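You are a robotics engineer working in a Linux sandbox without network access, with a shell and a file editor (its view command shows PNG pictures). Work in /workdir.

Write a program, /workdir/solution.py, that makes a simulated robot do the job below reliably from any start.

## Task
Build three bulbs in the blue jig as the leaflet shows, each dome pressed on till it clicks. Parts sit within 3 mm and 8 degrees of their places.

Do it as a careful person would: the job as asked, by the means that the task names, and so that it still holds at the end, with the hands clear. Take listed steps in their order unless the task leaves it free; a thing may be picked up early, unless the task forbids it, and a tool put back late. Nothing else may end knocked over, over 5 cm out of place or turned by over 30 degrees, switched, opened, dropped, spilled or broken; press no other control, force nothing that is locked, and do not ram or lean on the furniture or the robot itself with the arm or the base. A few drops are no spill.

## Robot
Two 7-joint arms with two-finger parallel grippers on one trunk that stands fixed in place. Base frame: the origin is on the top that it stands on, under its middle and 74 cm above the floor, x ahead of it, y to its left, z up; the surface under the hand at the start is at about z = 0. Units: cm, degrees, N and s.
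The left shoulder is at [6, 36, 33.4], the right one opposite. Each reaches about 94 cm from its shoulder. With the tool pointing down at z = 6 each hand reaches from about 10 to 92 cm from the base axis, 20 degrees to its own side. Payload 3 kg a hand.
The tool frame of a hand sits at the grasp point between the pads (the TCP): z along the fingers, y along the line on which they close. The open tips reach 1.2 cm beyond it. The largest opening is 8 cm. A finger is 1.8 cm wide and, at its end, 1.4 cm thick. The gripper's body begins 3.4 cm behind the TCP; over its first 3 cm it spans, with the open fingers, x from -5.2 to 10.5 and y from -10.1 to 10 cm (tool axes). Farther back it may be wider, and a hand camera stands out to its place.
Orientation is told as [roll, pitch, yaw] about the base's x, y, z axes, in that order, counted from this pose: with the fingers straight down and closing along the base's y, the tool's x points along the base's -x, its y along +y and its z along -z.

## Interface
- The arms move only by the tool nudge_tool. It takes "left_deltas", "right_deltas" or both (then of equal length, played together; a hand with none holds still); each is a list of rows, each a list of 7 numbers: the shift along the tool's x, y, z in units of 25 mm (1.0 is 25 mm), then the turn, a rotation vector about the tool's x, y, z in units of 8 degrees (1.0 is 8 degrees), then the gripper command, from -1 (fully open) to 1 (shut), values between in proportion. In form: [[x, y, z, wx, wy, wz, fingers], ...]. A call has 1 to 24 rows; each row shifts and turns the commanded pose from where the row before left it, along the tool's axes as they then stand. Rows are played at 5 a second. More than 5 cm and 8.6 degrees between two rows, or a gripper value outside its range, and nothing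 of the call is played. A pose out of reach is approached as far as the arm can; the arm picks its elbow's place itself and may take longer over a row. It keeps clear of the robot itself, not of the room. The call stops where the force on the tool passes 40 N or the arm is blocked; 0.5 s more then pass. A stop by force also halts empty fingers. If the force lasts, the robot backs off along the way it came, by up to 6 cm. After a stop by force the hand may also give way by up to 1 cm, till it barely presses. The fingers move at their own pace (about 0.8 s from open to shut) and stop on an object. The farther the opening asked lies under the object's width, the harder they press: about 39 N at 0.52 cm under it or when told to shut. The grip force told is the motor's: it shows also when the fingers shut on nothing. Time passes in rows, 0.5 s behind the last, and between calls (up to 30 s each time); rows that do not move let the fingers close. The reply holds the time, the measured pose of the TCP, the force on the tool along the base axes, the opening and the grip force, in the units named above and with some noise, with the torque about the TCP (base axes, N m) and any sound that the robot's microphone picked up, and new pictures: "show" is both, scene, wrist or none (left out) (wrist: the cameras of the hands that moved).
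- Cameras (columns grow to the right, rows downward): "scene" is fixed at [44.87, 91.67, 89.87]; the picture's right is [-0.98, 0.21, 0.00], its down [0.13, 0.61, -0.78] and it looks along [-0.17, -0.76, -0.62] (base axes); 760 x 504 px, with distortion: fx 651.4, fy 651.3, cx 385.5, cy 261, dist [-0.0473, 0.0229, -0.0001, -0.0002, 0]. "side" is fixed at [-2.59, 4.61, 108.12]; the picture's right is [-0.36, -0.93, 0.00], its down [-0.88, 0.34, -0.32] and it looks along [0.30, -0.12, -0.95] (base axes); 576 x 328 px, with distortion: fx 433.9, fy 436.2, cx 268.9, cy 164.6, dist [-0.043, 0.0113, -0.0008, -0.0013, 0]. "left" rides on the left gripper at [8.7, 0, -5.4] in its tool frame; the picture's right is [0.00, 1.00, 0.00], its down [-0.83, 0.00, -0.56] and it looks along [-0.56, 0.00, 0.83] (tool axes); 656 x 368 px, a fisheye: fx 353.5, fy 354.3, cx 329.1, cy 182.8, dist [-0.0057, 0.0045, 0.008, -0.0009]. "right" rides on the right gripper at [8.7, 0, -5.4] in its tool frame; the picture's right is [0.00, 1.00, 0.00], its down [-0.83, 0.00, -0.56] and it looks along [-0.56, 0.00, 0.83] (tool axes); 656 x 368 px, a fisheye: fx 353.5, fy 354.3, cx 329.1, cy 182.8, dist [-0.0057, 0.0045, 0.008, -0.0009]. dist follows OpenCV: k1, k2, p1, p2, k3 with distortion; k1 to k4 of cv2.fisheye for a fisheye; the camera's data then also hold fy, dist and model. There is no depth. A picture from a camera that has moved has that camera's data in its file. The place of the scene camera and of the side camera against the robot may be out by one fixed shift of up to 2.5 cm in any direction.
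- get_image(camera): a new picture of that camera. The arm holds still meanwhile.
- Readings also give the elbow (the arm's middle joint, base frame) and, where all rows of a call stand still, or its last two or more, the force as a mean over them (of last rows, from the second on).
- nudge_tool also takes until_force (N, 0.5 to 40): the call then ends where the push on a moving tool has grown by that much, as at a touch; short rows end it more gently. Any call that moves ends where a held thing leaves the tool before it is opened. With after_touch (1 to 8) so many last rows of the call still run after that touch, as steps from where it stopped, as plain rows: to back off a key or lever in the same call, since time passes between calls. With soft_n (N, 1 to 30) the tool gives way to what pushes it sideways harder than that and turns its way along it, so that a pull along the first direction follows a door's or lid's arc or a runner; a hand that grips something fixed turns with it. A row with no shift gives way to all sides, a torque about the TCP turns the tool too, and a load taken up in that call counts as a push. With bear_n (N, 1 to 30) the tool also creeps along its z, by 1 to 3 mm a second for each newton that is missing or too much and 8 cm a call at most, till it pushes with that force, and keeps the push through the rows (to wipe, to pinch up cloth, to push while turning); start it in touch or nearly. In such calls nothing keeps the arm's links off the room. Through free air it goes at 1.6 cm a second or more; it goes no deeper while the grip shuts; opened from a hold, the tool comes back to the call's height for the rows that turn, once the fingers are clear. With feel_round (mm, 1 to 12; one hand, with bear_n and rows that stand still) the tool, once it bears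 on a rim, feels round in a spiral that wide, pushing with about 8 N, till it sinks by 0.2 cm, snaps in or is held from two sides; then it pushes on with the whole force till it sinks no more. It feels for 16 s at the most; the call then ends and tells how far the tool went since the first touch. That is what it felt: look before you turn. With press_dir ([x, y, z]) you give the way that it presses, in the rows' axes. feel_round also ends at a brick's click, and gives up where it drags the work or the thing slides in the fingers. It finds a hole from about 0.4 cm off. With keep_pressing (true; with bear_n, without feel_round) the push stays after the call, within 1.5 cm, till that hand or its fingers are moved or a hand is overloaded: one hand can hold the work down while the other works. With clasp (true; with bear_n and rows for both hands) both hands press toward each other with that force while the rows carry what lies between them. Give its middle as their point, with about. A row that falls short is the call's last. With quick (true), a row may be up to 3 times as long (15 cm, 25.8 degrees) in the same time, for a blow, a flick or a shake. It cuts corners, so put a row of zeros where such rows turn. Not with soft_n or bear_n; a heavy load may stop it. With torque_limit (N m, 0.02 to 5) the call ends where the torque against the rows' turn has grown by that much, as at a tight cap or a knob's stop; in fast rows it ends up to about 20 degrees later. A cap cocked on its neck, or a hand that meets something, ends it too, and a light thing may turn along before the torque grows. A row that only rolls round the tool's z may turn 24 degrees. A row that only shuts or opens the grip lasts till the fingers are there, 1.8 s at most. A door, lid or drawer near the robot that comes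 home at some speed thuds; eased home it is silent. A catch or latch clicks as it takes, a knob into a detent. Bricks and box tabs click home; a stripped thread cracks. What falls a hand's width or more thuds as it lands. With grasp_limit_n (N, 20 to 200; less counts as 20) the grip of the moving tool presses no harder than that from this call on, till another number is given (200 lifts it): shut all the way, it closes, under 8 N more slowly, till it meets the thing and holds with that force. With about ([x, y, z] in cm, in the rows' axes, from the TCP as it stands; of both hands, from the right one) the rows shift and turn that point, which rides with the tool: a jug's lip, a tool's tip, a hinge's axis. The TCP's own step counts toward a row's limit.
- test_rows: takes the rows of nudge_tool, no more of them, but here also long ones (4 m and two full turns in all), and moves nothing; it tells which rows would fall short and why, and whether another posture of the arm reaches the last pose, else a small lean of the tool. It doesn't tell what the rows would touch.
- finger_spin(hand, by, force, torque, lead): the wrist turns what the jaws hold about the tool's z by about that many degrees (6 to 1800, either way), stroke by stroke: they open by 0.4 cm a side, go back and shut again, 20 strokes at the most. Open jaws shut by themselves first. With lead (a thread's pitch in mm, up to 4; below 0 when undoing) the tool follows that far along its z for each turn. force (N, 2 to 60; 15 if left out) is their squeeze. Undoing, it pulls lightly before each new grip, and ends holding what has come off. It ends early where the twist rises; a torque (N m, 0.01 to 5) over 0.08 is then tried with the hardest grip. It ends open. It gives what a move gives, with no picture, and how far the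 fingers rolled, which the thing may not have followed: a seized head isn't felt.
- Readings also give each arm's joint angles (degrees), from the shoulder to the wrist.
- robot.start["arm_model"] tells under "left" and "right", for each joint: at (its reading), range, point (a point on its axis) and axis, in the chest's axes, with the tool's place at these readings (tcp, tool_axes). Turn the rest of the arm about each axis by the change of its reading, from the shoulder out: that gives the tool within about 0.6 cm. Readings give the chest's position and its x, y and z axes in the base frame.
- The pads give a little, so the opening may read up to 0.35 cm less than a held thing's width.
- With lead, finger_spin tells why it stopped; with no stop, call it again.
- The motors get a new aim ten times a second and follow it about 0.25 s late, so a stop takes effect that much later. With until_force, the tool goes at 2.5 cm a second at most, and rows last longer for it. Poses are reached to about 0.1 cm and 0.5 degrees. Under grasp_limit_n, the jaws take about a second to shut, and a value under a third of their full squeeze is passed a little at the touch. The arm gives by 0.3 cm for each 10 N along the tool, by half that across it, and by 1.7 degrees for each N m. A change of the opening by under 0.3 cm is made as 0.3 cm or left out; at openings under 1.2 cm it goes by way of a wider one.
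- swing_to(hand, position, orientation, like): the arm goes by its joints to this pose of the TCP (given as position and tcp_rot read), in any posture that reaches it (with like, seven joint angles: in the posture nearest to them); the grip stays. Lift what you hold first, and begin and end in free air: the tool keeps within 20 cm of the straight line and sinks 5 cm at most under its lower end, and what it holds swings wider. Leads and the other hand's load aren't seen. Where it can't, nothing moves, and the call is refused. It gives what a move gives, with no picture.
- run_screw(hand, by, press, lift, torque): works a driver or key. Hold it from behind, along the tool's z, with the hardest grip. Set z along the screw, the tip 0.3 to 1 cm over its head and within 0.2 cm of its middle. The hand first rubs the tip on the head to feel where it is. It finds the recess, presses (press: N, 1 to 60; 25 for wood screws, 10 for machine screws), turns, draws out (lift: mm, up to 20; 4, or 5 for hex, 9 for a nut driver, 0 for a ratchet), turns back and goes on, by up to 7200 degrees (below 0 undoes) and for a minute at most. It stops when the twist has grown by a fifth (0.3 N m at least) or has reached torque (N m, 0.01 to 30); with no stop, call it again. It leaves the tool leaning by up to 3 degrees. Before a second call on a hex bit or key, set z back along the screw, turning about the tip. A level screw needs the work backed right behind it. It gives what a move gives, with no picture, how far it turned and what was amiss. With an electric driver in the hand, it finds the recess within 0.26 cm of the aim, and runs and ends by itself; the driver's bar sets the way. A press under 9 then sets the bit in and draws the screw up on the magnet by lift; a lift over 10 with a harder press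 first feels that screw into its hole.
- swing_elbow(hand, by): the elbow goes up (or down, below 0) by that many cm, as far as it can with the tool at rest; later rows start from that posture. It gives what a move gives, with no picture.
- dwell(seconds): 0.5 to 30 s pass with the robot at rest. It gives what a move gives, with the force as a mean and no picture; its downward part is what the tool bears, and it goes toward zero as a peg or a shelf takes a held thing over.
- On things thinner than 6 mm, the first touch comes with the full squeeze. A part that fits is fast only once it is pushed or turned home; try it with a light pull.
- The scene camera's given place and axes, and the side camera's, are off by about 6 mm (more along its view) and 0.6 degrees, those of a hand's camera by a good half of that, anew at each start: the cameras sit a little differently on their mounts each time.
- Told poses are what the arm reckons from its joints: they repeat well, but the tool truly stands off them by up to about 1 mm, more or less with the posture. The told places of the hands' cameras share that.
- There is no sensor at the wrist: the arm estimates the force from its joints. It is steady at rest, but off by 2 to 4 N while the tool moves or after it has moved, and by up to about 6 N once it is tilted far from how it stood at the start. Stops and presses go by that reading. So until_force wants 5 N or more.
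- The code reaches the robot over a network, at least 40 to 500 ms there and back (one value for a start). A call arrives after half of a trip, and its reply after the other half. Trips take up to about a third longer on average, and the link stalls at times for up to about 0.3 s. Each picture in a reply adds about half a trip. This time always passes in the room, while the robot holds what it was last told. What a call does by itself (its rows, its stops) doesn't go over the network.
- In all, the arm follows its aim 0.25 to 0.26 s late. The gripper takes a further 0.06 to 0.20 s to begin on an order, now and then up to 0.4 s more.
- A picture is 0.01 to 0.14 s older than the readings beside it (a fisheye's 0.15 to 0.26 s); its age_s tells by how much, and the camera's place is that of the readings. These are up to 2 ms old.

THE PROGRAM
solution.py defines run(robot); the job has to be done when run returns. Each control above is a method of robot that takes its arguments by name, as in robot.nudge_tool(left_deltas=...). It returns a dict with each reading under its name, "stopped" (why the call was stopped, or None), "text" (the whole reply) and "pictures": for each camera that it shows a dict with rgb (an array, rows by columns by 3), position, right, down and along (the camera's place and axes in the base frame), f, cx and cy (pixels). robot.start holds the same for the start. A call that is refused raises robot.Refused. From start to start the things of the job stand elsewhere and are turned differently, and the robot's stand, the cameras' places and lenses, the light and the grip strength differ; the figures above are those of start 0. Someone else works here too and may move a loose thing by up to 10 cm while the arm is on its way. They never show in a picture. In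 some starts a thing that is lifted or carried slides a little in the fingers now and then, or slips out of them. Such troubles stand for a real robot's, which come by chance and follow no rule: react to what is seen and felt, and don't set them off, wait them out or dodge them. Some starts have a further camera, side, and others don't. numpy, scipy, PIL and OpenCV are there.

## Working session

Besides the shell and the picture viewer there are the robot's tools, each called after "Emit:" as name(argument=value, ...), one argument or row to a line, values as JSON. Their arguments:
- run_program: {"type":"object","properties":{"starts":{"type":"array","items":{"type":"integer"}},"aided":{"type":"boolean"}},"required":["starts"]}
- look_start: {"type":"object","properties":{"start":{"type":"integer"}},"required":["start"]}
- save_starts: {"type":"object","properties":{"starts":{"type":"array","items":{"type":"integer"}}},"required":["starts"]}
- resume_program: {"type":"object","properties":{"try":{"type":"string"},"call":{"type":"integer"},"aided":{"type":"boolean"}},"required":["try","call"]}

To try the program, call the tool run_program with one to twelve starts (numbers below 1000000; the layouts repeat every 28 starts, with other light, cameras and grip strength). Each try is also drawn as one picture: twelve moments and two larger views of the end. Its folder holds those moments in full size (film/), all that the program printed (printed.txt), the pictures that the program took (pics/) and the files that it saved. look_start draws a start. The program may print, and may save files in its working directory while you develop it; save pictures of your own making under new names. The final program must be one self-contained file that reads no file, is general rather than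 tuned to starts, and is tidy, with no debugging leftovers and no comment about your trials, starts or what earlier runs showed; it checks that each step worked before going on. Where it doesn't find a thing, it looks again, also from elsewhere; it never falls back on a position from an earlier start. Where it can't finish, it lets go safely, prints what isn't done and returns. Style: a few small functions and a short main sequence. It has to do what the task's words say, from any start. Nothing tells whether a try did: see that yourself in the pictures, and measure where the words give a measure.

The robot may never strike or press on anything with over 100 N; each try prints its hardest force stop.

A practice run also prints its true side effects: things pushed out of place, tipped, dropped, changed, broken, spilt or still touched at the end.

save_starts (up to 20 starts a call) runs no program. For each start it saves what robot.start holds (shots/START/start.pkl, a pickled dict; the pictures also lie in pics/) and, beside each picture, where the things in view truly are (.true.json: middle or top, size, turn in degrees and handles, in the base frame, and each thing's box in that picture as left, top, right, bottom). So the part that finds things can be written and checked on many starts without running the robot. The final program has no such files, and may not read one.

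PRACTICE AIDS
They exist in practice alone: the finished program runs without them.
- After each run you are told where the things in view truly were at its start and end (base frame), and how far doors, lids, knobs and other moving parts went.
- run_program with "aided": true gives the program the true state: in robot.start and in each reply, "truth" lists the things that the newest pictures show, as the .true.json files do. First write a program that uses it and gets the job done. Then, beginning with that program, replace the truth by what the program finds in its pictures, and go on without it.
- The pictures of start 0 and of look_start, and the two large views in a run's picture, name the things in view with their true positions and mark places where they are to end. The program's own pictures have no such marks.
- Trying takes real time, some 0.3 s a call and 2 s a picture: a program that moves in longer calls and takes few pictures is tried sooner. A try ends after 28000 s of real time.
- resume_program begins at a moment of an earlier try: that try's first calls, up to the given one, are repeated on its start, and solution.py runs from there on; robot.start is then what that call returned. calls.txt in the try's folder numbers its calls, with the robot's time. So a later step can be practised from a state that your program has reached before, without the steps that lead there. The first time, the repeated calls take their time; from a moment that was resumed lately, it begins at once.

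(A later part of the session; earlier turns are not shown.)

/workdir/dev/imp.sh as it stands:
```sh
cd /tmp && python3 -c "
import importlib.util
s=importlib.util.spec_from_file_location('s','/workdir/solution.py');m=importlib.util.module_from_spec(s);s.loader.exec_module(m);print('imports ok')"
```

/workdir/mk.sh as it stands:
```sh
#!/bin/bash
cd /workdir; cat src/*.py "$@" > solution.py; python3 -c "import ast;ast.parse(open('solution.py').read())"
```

```bash
cd /workdir && wc -l src/*.py && ./mk.sh dev/log.py && bash dev/imp.sh
```

```text
   95 src/10_geom.py
   97 src/20_cam.py
   91 src/30_kin.py
   87 src/35_solids.py
  293 src/40_arm.py
  111 src/50_edges.py
  140 src/55_shapes.py
  246 src/60_find.py
  139 src/65_bench.py
  257 src/70_plan.py
  121 src/75_look.py
   83 src/78_close.py
  195 src/80_act.py
  120 src/90_main.py
 2075 total
imports ok
```

```bash
cd /workdir && cat src/70_plan.py
```

```text
# ---------------------------------------------------------------- planning how a part is carried

class Grasp:
    """A way to hold a part: the tool's pose in the part's frame."""

    def __init__(self, kind, tool, play, width=None):
        self.kind, self.tool = kind, tool
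        self.width = width or (kind.width if kind is not DRIVER else np.abs(tool[:2, 1]) @ [1.6, 0.9])
        self.opening = min(self.width + play, 8.0)
        self.load = carried(inv(tool), kind.balls)


class Plan:
    """An arm, a part and a grasp, the part's goal (in a socket or on the top) and the postures above both ends."""

    def __init__(self, cost, arm, part, grasp, goal, socket, pick, place):
        self.cost, self.arm, self.part, self.grasp = cost, arm, part, grasp
        self.goal, self.socket, self.pick, self.place = goal, socket, pick, place
        self.over = above_goal(goal @ grasp.tool, part.kind, goal, grasp.load)


class Stroke:
    """An arm that draws a part along with shut fingers: its posture, the tool's pose on the part, and the shift."""

    def __init__(self, cost, arm, part, posture, start, shift):
        self.cost, self.arm, self.part = cost, arm, part
        self.posture, self.start, self.shift = posture, start, shift


def grasps(bench, part, step, leans, play=2.1, over=0.2):
    """The grasps whose fingers close level and point downward, with their tips at least that far over the floor."""
    for angle, lean in grid(range(0, 360, step), leans):
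        R, grip = pointing(angle, lean), part.kind.grip - abs(lean) / 60 * (part.kind is DRIVER)
        tcp = -0.6 * (part.kind.width < 2) * R[:, 2] * [1, 1, 0] + (grip + np.abs(R[2]) @ [0.9, 0, 1.2]) * Z
        T = part.T @ pose(tcp, R)
        if abs(T[2, 1]) < 0.2 and T[2, 2] < -0.45:
            short = bench.floor(part.middle) + over - lowest(carried(T, finger_balls(0)))
            yield Grasp(part.kind, inv(part.T) @ shifted(T, max(short, 0) * Z), play)


def cap_grasps(bench, body, play):
    """The grasps that take a lying body by its cap."""
    for angle, lean in grid([0, 180], [0, 20, -20]):
        T = pose(apply(body.T, 1.6 * Z), pointing(yaw_of(body.T[:3, 2]) + angle, lean))
        yield Grasp(BODY, inv(body.T) @ above(T, (finger_balls(0), bench.floor(body.middle) + 0.2)), play, 2.4)


def fitting_grasps(bench, part):
    step, leans = (90, [0]) if part.kind is DRIVER else (15, [0, 18, -18])
    return list(grasps(bench, part, step, leans)) if part.upright else []


def shifting_grasps(bench, part):
    step, leans = 15, [0, 18, -18, 25, -25, 32, -32, 40, -40, 45, 50, 55, 60]
    if not part.upright:
        step, leans = 90, [25, 33, 40, 50, 60, -25, -33, -40, tilt_of(part.T), -tilt_of(part.T)]
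    ways = [(2.1, 0.2)] if bench.margin == ROOMY else [(2.1, 0.2), (0.9, 0.2)] + [(0.9, 0.4)] * (not part.upright)
    found = [grasp for way in ways for grasp in grasps(bench, part, step, leans, *way)]
    if part.kind is BODY and not part.upright:
        found += cap_grasps(bench, part, ways[-1][0] + 0.5)
    return found


def above(T, *needs):
    """T raised till each of the sets of balls, given in the tool's frame, is over its height."""
    return shifted(T, max(height - lowest(carried(T, balls)) for balls, height in needs) * Z)


def above_part(T):
    return above(T, (hand_balls(8), LOOSE_HEIGHT + TRAVEL_MARGIN))


def above_goal(T, kind, goal, load):
    under = goal[2, 3] + (0 if goal[2, 3] < 1 else 4.0 if kind is DRIVER else 1.9 if kind is BODY else 1.1)
    return above(T, (hand_balls(8), max(goal[2, 3] + kind.height + 1.0, LOOSE_HEIGHT)), (load, under + 1.7))


def room_on_way(T, top, hand, solids, load=np.zeros((0, 4))):
    """The least gap to the solids on the way straight up from T to top."""
    way = np.array([between(T, top, share) for share in np.linspace(0, 1, 5)])
    over_top = lowest(carried(T, hand[:len(PALM)])) - 0.1
    return min(clearance(carried(way, np.vstack([hand, load])), solids, 2.0).min(),
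               over_top if over_top > TIGHT else -np.inf)


def visit(arm, T, top, hand, solids, margin, load=np.zeros((0, 4))):
    """The posture at top from which the tool can go straight down to T, and its cost."""
    room = room_on_way(T, top, hand, solids, load)
    if room < margin or clearance(carried(T, hand), arm.keep_out) < min(margin, 0):
        return None, np.inf
    q, cost = arm.posture([top, T], hand, solids, min(margin, 0))
    return q, cost + 1.5 * max(1.5 - room, 0) + (180 - tilt_of(T)) / 24


def pick_posture(arm, bench, part, grasp):
    T = part.T @ grasp.tool
    return visit(arm, T, above_part(T), hand_balls(grasp.opening), bench.solids([part]), bench.margin)


def place_posture(arm, bench, part, grasp, goal, socket):
    T = goal @ grasp.tool
    solids = bench.solids([part] + ([] if socket is None else bench.bulbs[socket]))
    load = grasp.load[carried(T, grasp.load)[:, 2] > (0 if socket is None else 5.5)]
    top, hand = above_goal(T, part.kind, goal, grasp.load), hand_balls(min(grasp.width + 1.4, 8))
    return visit(arm, T, top, hand, solids, max(bench.margin, TIGHT), load)


def unhandiness(arm, T):
    """A quick guess at what the arm's posture costs with the tool at T."""
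    out = T[:3, 3] - arm.base
    return (abs(wrap(yaw_of(-T[:3, 0]) - yaw_of(out))) / 120 + abs(np.hypot(*out[:2]) - 52) / 25
            + (180 - tilt_of(T)) / 24)


def risk(arm, part, grasp):
    """The cost of taking a driver askew or a body by its cap, and of a grasp like one that has failed."""
    missed = sum(other is arm and gap(T, part.T @ grasp.tool)[1] < 20 for other, T in part.missed)
    askew = (part.kind is DRIVER) * (abs(grasp.tool[0, 1]) + 3 * abs(grasp.tool[0, 1] * grasp.tool[1, 1]))
    return askew + 3 * (grasp.width < part.kind.width / 2) + (4 * missed if missed < 2 else np.inf)


def best_plan(bench, part, options, enough=4, later=lambda goal: 0):
    """The cheapest of the first few options (arm, grasp, goal, socket, extra cost) that can be carried out."""
    def guess(option):
        arm, grasp, goal, _, extra = option
        return extra + unhandiness(arm, part.T @ grasp.tool) + unhandiness(arm, goal @ grasp.tool)

    picks, places, plans = {}, {}, []
    for arm, grasp, goal, socket, extra in sorted((option for option in options if option[-1] < np.inf), key=guess):
        if (arm, grasp) not in picks:
            picks[arm, grasp] = pick_posture(arm, bench, part, grasp)
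        pick, pick_cost = picks[arm, grasp]
        if pick is None:
            continue
        key = arm, tuple((goal @ grasp.tool).round(2).flat)
        if key not in places:
            places[key] = place_posture(arm, bench, part, grasp, goal, socket)
        place, place_cost = places[key]
        if place is not None and later(goal) < np.inf:
            cost = pick_cost + place_cost + extra + later(goal) + np.abs(pick - place)[2:6].max() / 100
            plans.append(Plan(cost, arm, part, grasp, goal, socket, pick, place))
            if sum(max(3 / max(plan.cost, 3), 0.15) for plan in plans) >= enough:
                break
    return min(plans, key=lambda plan: plan.cost, default=None)


def plan_fitting(arms, bench, part, sockets, enough=4):
    """A plan that takes the part straight to one of the sockets."""
    turns = [0] if part.kind is DRIVER else [0, 180] if part.kind is BODY else range(0, 360, 30)
    goals = [(bench.seat(part.kind, socket) @ pose(rotation=turn(Z, angle)), socket) for socket in sockets for angle in turns]
    holds = [(arm, grasp, risk(arm, part, grasp))
             for arm in arms if arm.calibrated for grasp in fitting_grasps(bench, part)]
    return best_plan(bench, part, [(arm, grasp, *goal, cost) for arm, grasp, cost in holds for goal in goals], enough)


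def free_spots(arms, bench, part, count=10):
    """Places on the bare top with room round them, each with its cost."""
    spots = bench.jig[:3, 3] + grid(np.arange(-17, 18, 2), np.arange(-50, 51, 2), [0])
    solids = bench.solids([part]) + [drum(pose(arm.base), 14, (0, 20)) for arm in arms]
    solids.append(box(bench.jig, (-14, 14), (-5, 5), (0, 11)))
    room = clearance(np.stack([balls_of(spots + z * Z, 0) for z in (1, 6)], 1), solids, 10.0)
    off_reach = np.min([np.abs(np.linalg.norm(spots - arm.base, axis=1) - 52) for arm in arms], 0)
    cost = (10 - room) / 2 + off_reach / 20 + np.linalg.norm(spots - part.middle, axis=1) / 40
    cost[room < 4.5] = np.inf
    for _ in range(count):
        best = cost.argmin()
        if np.isfinite(cost[best]):
            yield spots[best], cost[best]
        cost[np.linalg.norm(spots - spots[best], axis=1) < 7] = np.inf


def plan_shifting(arms, bench, part, rest=np.eye(4), enough=4):
    """A plan that sets the part down, upright or at rest as given, on a free spot from which it can go on."""
    holds = []
    for arm in arms:
        ranked = sorted(((arm, grasp, risk(arm, part, grasp)) for grasp in shifting_grasps(bench, part)),
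                        key=lambda hold: hold[2] + unhandiness(arm, part.T @ hold[1].tool))
        holds += islice((hold for hold in ranked if pick_posture(arm, bench, part, hold[1])[0] is not None), 10)
    without, costs = bench.but(margin=ROOMY, parts=[other for other in bench.parts if other is not part]), {}

    def later(goal):
        there = Part(part.kind, goal)
        key = tuple((goal[:3, 3] if there.upright and part.kind is not DRIVER else goal).round(1).flat)
        if key not in costs:
            plan = (plan_fitting_later(arms, without, there) if there.upright
                    else plan_shifting(arms, without, there, enough=0))
            costs[key] = plan.cost if plan else np.inf
        return costs[key]

    goals = [(stood(rest, part.kind, spot, angle, 0), cost)
             for spot, cost in free_spots(arms, bench, part) for angle in range(0, 360, 30)]
    return best_plan(bench, part, [(arm, grasp, goal, None, cost + more) for arm, grasp, cost in holds
                                   for goal, more in goals], enough, later)


def plan_freeing(arms, bench, part):
    """A plan that stands the part on a free spot, or else lays it where there is room to stand it up."""
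    plan = plan_shifting(arms, bench, part)
    if plan or part.upright:
        return plan
    return plan_shifting(arms, bench, part, shifted(part.T, -bench.floor(part.middle) * Z), 1)


def touching(point, R):
    """The tool's pose with the lowest edge of the shut fingers at the point."""
    return pose(point - R @ [0.9 * np.clip(-R[2, 0] * 10, -1, 1), 0, 1.2], R)


def plan_dragging(arms, bench, part):
    """A stroke that draws the part out of a place that is too tight for a grasp."""
    if part.kind.width > 2 and part.upright:
        return None
    solids, hand, balls = bench.solids([part]), hand_balls(0), carried(part.T, part.kind.balls)
    tops = balls[:, 2] + balls[:, 3]
    crown = np.r_[balls[tops > tops.max() - 0.1, :2].mean(0), tops.max()]
    starts = [touching(crown, pointing(*angles)) for angles in grid(range(0, 360, 15), [0, 20, -20, 35, -35, 50])]
    shifts = circle(5, 0, 12)
    room = clearance(balls_of(part.middle * [1, 1, 0] + 7 * Z + shifts, 0)[:, None], solids + arms[0].keep_out, 20.0)
    for shift in shifts[np.argsort(-room)[:5]]:
        if clearance(np.vstack([balls + [*(share * shift[:2]), 0.2, 0] for share in (0.3, 0.6, 1)]), solids) > 0:
            visits = [(*visit(arm, T, above_part(T), hand, solids, TIGHT), arm, T) for T in starts for arm in arms
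                      if room_on_way(T, shifted(T, shift), hand, solids) > TIGHT]
            strokes = [Stroke(cost, arm, part, q, T, shift) for q, cost, arm, T in visits if q is not None]
            if strokes:
                return min(strokes, key=lambda stroke: stroke.cost)
    return None


def plan_fitting_later(arms, bench, part):
    """How the part could be fitted when its turn comes, with the bodies standing in the jig."""
    stage = KINDS.index(part.kind)
    later = bench.but(parts=[other for other in bench.parts if KINDS.index(other.kind) > stage],
                      bulbs=[bulb or [Part(BODY, bench.seat(BODY, i))] for i, bulb in enumerate(bench.bulbs)])
    return plan_fitting(arms, later, part, [i for i, bulb in enumerate(bench.bulbs) if len(bulb) <= stage], 0)


def plans_for(arms, bench, kind):
    """What might be done next to get a part of this kind into the jig, the most fitting first."""
    sockets, benches = bench.open_sockets(kind), [bench.but(margin=margin) for margin in (ROOMY, TIGHT, GRAZING)]
    others = [part for part in bench.parts if part.kind is not kind]
    yield from (plan_dragging(arms, bench, part) for part in bench.parts if len(part.missed) > 3)
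    for part in others if kind is BODY else []:      # what the bodies would box in is taken away beforehand
        near = (np.abs(apply(inv(bench.jig), part.middle)[:2]) < [PITCH + 18, 18]).all()
        if near and not plan_fitting_later(arms, bench, part):
            yield from (plan_freeing(arms, b, part) for b in benches)
            yield plan_dragging(arms, bench, part)
    parts = sorted(bench.loose(kind), key=lambda part: np.linalg.norm(part.middle - bench.jig[:3, 3]))
    yield from (plan_fitting(arms, bench, part, sockets) for part in parts)
    wanted = np.array([part.middle for part in parts] + [bench.seat(BODY, i)[:3, 3] for i in sockets])
    away = {part: np.linalg.norm(wanted - part.middle, axis=1).min() for part in others if not part.moved}
    in_the_way = [part for part in sorted(away, key=away.get) if away[part] < 14]
    yield from (plan_freeing(arms, b, part) for b in benches for part in parts + in_the_way)
    yield from (plan_dragging(arms, bench, part) for part in parts)


def choose_plan(arms, bench, kind):
    return next(filter(None, plans_for(arms, bench, kind)), None)
```

```bash
cd /workdir && cat src/80_act.py src/90_main.py
```

```text
# ---------------------------------------------------------------- handling the parts

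# For each kind: how far above its seat it meets the socket's edge, where the lowering ends, how far above
# its seat it may stop and still be in, and how far the fingers open to let it go.
FITS = {BODY: (1.9, -0.5, 0.6, 7.2), DRIVER: (0.9, 0.3, 0.55, 1.25),
        PLATE: (0.9, -0.4, 0.4, 1.7), DOME: (0.65, -0.4, 0.32, 7.2)}
FEELING = np.array([(0, 0), (0, 0), (0.2, 0), (-0.2, 0), (0, 0.18), (0, -0.18), (0.4, 0), (-0.4, 0)])
LEDGE = 7.18        # inside a seated body, the fingers have room to open only above this height


def approach(arm, T):
    """Goes level till it is over T, and then down to it. Whether something has stopped it."""
    arm.move(at_height(T, arm.sent[2, 3]), within=1.2)
    return arm.move(T, 1.0, until_force=8)


def feel(arm, T, force=6):
    """Goes slowly down to T, or till it touches. Whether it has touched."""
    return arm.move(T, 0.3, until_force=force)


def lift(arm, height):
    arm.move(at_height(arm.sent, height), within=2.5)


def let_go(arm, opening):
    arm.held = None
    arm.grip(opening)


def take(arm, part, grasp):
    """From right above the part: goes down and grips it."""
    if approach(arm, part.T @ grasp.tool):
        raise Stuck(f'something is in the way to the {part.kind.name}')
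    opening = arm.opening
    arm.grip(0)
    if not 0.8 * min(grasp.width, part.kind.width) - 0.1 < arm.width < grasp.width + 0.5:
        arm.grip(opening)
        raise Stuck(f'the fingers have missed the {part.kind.name}')
    arm.held = Part(part.kind, inv(arm.tool) @ part.T)


def pick(bench, plan):
    arm, part = plan.arm, plan.part
    top = above_part(part.T @ plan.grasp.tool)
    part.inspected = False
    part.missed.append((arm, top))
    arm.grip(plan.grasp.opening)
    go(arm, bench, plan.pick, top)
    view = arm.look()
    arm.hide_robot(view)
    if not refit(view, bench, part):
        raise Stuck(f"the {part.kind.name} isn't where it was")
    take(arm, part, plan.grasp)
    part.missed.clear()
    bench.parts.remove(part)
    lift(arm, top[2, 3])


def carry(bench, plan):
    plan.arm.travel(plan.place, bench.solids(), plan.over)


def set_down(bench, plan):
    arm, part, height = plan.arm, plan.part, plan.arm.sent[2, 3]
    measure_held(arm, arm.look())
    T = plan.goal @ inv(arm.held.T)
    if part.kind is DRIVER or lowest(carried(T, hand_balls(arm.width))) < 0.2:
        T = plan.goal @ plan.grasp.tool
    if not approach(arm, shifted(T, 1.5 * Z)):
        feel(arm, shifted(T, -0.7 * Z))
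    part.T, part.moved, part.inspected, part.distance = plan.goal, True, False, np.inf
    bench.parts.append(part)
    let_go(arm, plan.grasp.opening)
    lift(arm, height)


def drag(bench, stroke):
    """Presses lightly on the part with shut fingers, and draws it along."""
    arm, part, top = stroke.arm, stroke.part, above_part(stroke.start)
    part.inspected, part.missed = False, []
    arm.grip(0)
    go(arm, bench, stroke.posture, top)
    if approach(arm, shifted(stroke.start, 0.7 * Z)) or feel(arm, shifted(stroke.start, -0.5 * Z)):
        arm.move(shifted(arm.sent, -0.1 * Z))
        feel(arm, shifted(arm.sent, stroke.shift), 10)
    lift(arm, top[2, 3])


def aim(bench, plan):
    """The tool's pose with the part in its seat, from a picture that shows both."""
    arm = plan.arm
    view = arm.look()
    measure_held(arm, view)
    if gap(inv(arm.held.T), plan.grasp.tool)[1] > 14:
        raise Stuck(f'the {arm.held.kind.name} has turned in the fingers')
    arm.hide_robot(view)
    view.hide(apply(arm.tool, arm.held.hull))
    return shifted(plan.goal, measure_seat(view, bench, plan.socket, plan.part.kind)) @ inv(arm.held.T)


def lower_in(bench, plan):
    """Lowers the part into its socket. Where it stops on the edge, it looks again and tries a little aside."""
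    arm, height = plan.arm, plan.arm.sent[2, 3]
    edge_height, end, allowed, _ = FITS[plan.part.kind]
    for aside in FEELING:
        T = aim(bench, plan)
        T = shifted(T, aside @ unit(T[:3, :2].T * [1, 1, 0]))
        if not approach(arm, shifted(T, (edge_height + 0.7) * Z)):
            feel(arm, shifted(T, end * Z))
        if arm.tool[2, 3] - max(T[2, 3], (plan.goal @ plan.grasp.tool)[2, 3]) < allowed:
            return T
        lift(arm, height)
    raise Stuck(f"the {plan.part.kind.name} doesn't go in")


def let_go_driver(arm, T):
    """Raises the driver till the fingers have room to open, so that it drops home."""
    arm.held = None
    for more in (0, 0.15, 0.3):
        arm.move(above(T, (finger_balls(0), LEDGE + more)))
        arm.grip(FITS[DRIVER][3])
        if arm.width > arm.opening - 0.12:
            return
        arm.grip(0)


def insert(bench, plan):
    arm, part, height = plan.arm, plan.part, plan.arm.sent[2, 3]
    arm.sounds.clear()
    T = lower_in(bench, plan)
    plan.goal = at_height(pose((T @ arm.held.T)[:3, 3], plan.goal[:3, :3]), part.kind.seat)
    part.T, bench.unchecked = bench.seat(part.kind, plan.socket), plan
    bench.bulbs[plan.socket].append(part)
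    if part.kind is DRIVER:
        let_go_driver(arm, T)
    else:
        let_go(arm, FITS[part.kind][3])
    lift(arm, height)


def press(bench, plan):
    """Presses on the part with shut fingers, on a dome till it clicks. How far it stands above its seat."""
    arm, kind = plan.arm, plan.part.kind
    if gap(arm.sent, plan.over)[0] > 3:
        go(arm, bench, plan.place, plan.over)
    T = touching(apply(plan.goal, kind.height * Z), arm.sent[:3, :3])
    arm.grip(0)
    if arm.width > 0.5:
        arm.held, bench.unchecked = Part(kind, inv(plan.grasp.tool)), None
        bench.bulbs[plan.socket].pop()
        raise Stuck(f'the {kind.name} has stuck to the fingers')
    approach(arm, shifted(T, 0.7 * Z))
    for force in (20, 28, 34) if kind is DOME else (6,):
        touched = feel(arm, shifted(T, -(0.3 + force / 25) * Z), force)
        proud = arm.tool[2, 3] - T[2, 3] if touched else -1.0
        if arm.heard('snap') or abs(proud) > 0.3:
            break
    lift(arm, plan.over[2, 3])
    return proud


def body_in_socket(bench, plan):
    """Looks into the seated body. How far its pins are turned from the jig's line, or None if it isn't there."""
    def dislike(swivel, tilt, R):
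        return abs(swivel) / 120 + tilt / 5

    for distance in (16, 22, 30):
        view = look_at([plan.arm], bench, apply(plan.goal, 4 * Z), distance, dislike)
        body = view and fit_white_part(view, BODY, plan.goal, 0.2)
        angle = body and pocket_turn(view, body.T)
        if angle is not None and np.linalg.norm(body.middle - plan.part.middle) < 0.6:
            return angle
    return None


def check(bench, plan):
    """Makes sure that the part last put in sits right, and takes it out again if it doesn't."""
    arm, part = plan.arm, plan.part
    if part.kind is BODY:
        angle = body_in_socket(bench, plan)
        part.T = pose(part.T[:3, 3], turn(Z, angle or 0) @ bench.jig[:3, :3])
        sits, proud = angle is not None and abs(angle) < 5, 0
    else:
        proud = press(bench, plan)
        sits = arm.heard('snap') if part.kind is DOME else abs(proud) < 0.25
    if not sits:
        arm.grip(plan.grasp.opening if part.kind.width > 2 else 1.9)
        go(arm, bench, plan.place, plan.over)
    bench.unchecked = None
    if not sits:
        bench.bulbs[plan.socket].pop()
        part.T = shifted(plan.goal, max(proud, 0) / 2 * Z)
        take(arm, part, plan.grasp)
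        raise Stuck(f"the {part.kind.name} doesn't sit right")
# ---------------------------------------------------------------- the job

def rise(arm):
    """Takes the hand and its load straight up, clear of all parts."""
    top = above(arm.sent, (np.vstack([hand_balls(8), arm.load]), LOOSE_HEIGHT + 2))
    if arm.sent[2, 3] < 15:
        with suppress(Stuck):
            lift(arm, max(top[2, 3], arm.sent[2, 3] + 3))


def put_aside(arm, bench):
    """Stands what the hand holds on a free spot."""
    part, grasp = Part(arm.held.kind, arm.tool @ arm.held.T), Grasp(arm.held.kind, inv(arm.held.T), 2.1, arm.width)
    goals = [(stood(rest, part.kind, spot, angle, 0), cost + 10 * (tilt_of(rest) > 20))
             for spot, cost in free_spots([arm, arm.other], bench, part)
             for rest, _ in part.kind.rests for angle in range(0, 360, 30)]
    for goal, _ in sorted(goals, key=lambda goal: goal[1] + unhandiness(arm, goal[0] @ grasp.tool)):
        q, cost = place_posture(arm, bench, part, grasp, goal, None)
        if q is not None:
            plan = Plan(cost, arm, part, grasp, goal, None, None, q)
            carry(bench, plan)
            return set_down(bench, plan)
    raise Stuck(f'there is no place for the {part.kind.name}')


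def free_hands(arms, bench):
    """Gets both hands empty and up in the free."""
    for arm in arms:
        if arm.held:
            arm.call('dwell', seconds=1)
        if not arm.holds:
            arm.held = None
        rise(arm)
        if arm.holds:
            put_aside(arm, bench)


def advance(arms, bench, kind):
    """Takes the next step toward a part of this kind in each socket."""
    if bench.unchecked:
        return check(bench, bench.unchecked)
    if not bench.loose(kind):
        search_anew(arms, bench, kind, bench.jig[:3, 3])
    plan = choose_plan(arms, bench, kind)
    if plan is None:
        raise Impasse(f'no {kind.name} can be brought into the jig')
    if not plan.part.inspected:
        inspect(arms, bench, plan.part)
    elif isinstance(plan, Stroke):
        drag(bench, plan)
        inspect(arms, bench, plan.part)
    else:
        pick(bench, plan)
        carry(bench, plan)
        (set_down if plan.socket is None else insert)(bench, plan)


def recover(arms, bench):
    """After a step has failed: frees the hands and looks for what may have got lost."""
    where = min((arm.tool[:3, 3] for arm in arms if not arm.parked), key=lambda p: p[2], default=bench.jig[:3, 3])
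    free_hands(arms, bench)
    bench.seen[:] = False
    search(arms, bench, KINDS, where, 36)


def fit_all(arms, bench, kind):
    failed = False
    for _ in range(60):
        try:
            if failed:
                recover(arms, bench)
            if not bench.open_sockets(kind) and not bench.unchecked:
                return
            advance(arms, bench, kind)
            failed = False
        except Stuck:
            failed = True
    raise Impasse(f'a {kind.name} could not be fitted')


def put_down_here(arm):
    """Lowers what the hand holds till it touches, and lets go."""
    arm.move(above(arm.sent, (arm.load, -0.5)), 1.0, until_force=6)
    let_go(arm, min(arm.width + 1.4, 8))


def withdraw(arms, bench):
    """Parks both arms with empty hands."""
    for attempt in range(5):
        with suppress(Stuck):
            for arm in arms:
                if arm.holds and attempt > 1:
                    put_down_here(arm)
            free_hands(arms, bench)
            for arm in arms:
                arm.park(bench.solids())
            return


def not_done(bench):
    """What each socket still lacks, in words."""
    sure = [len(bulb) - bool(bench.unchecked and bench.unchecked.socket == i) for i, bulb in enumerate(bench.bulbs)]
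    return '; '.join(f'socket {i + 1} lacks its ' + ', '.join(kind.name for kind in KINDS[count:])
                     for i, count in enumerate(sure) if count < len(KINDS))


def run(robot):
    reading, bench = dict(robot.start), Bench()
    arms = left, right = Arm(robot, reading, 'left'), Arm(robot, reading, 'right')
    left.other, right.other = right, left
    try:
        for arm in arms:
            lift(arm, max(arm.sent[2, 3], 36))
        withdraw(arms, bench)
        survey(arms, bench)
        for kind in KINDS:
            fit_all(arms, bench, kind)
    except (Stuck, Impasse) as trouble:
        print(f'Not finished, as {trouble}: {not_done(bench)}.')
    withdraw(arms, bench)
```

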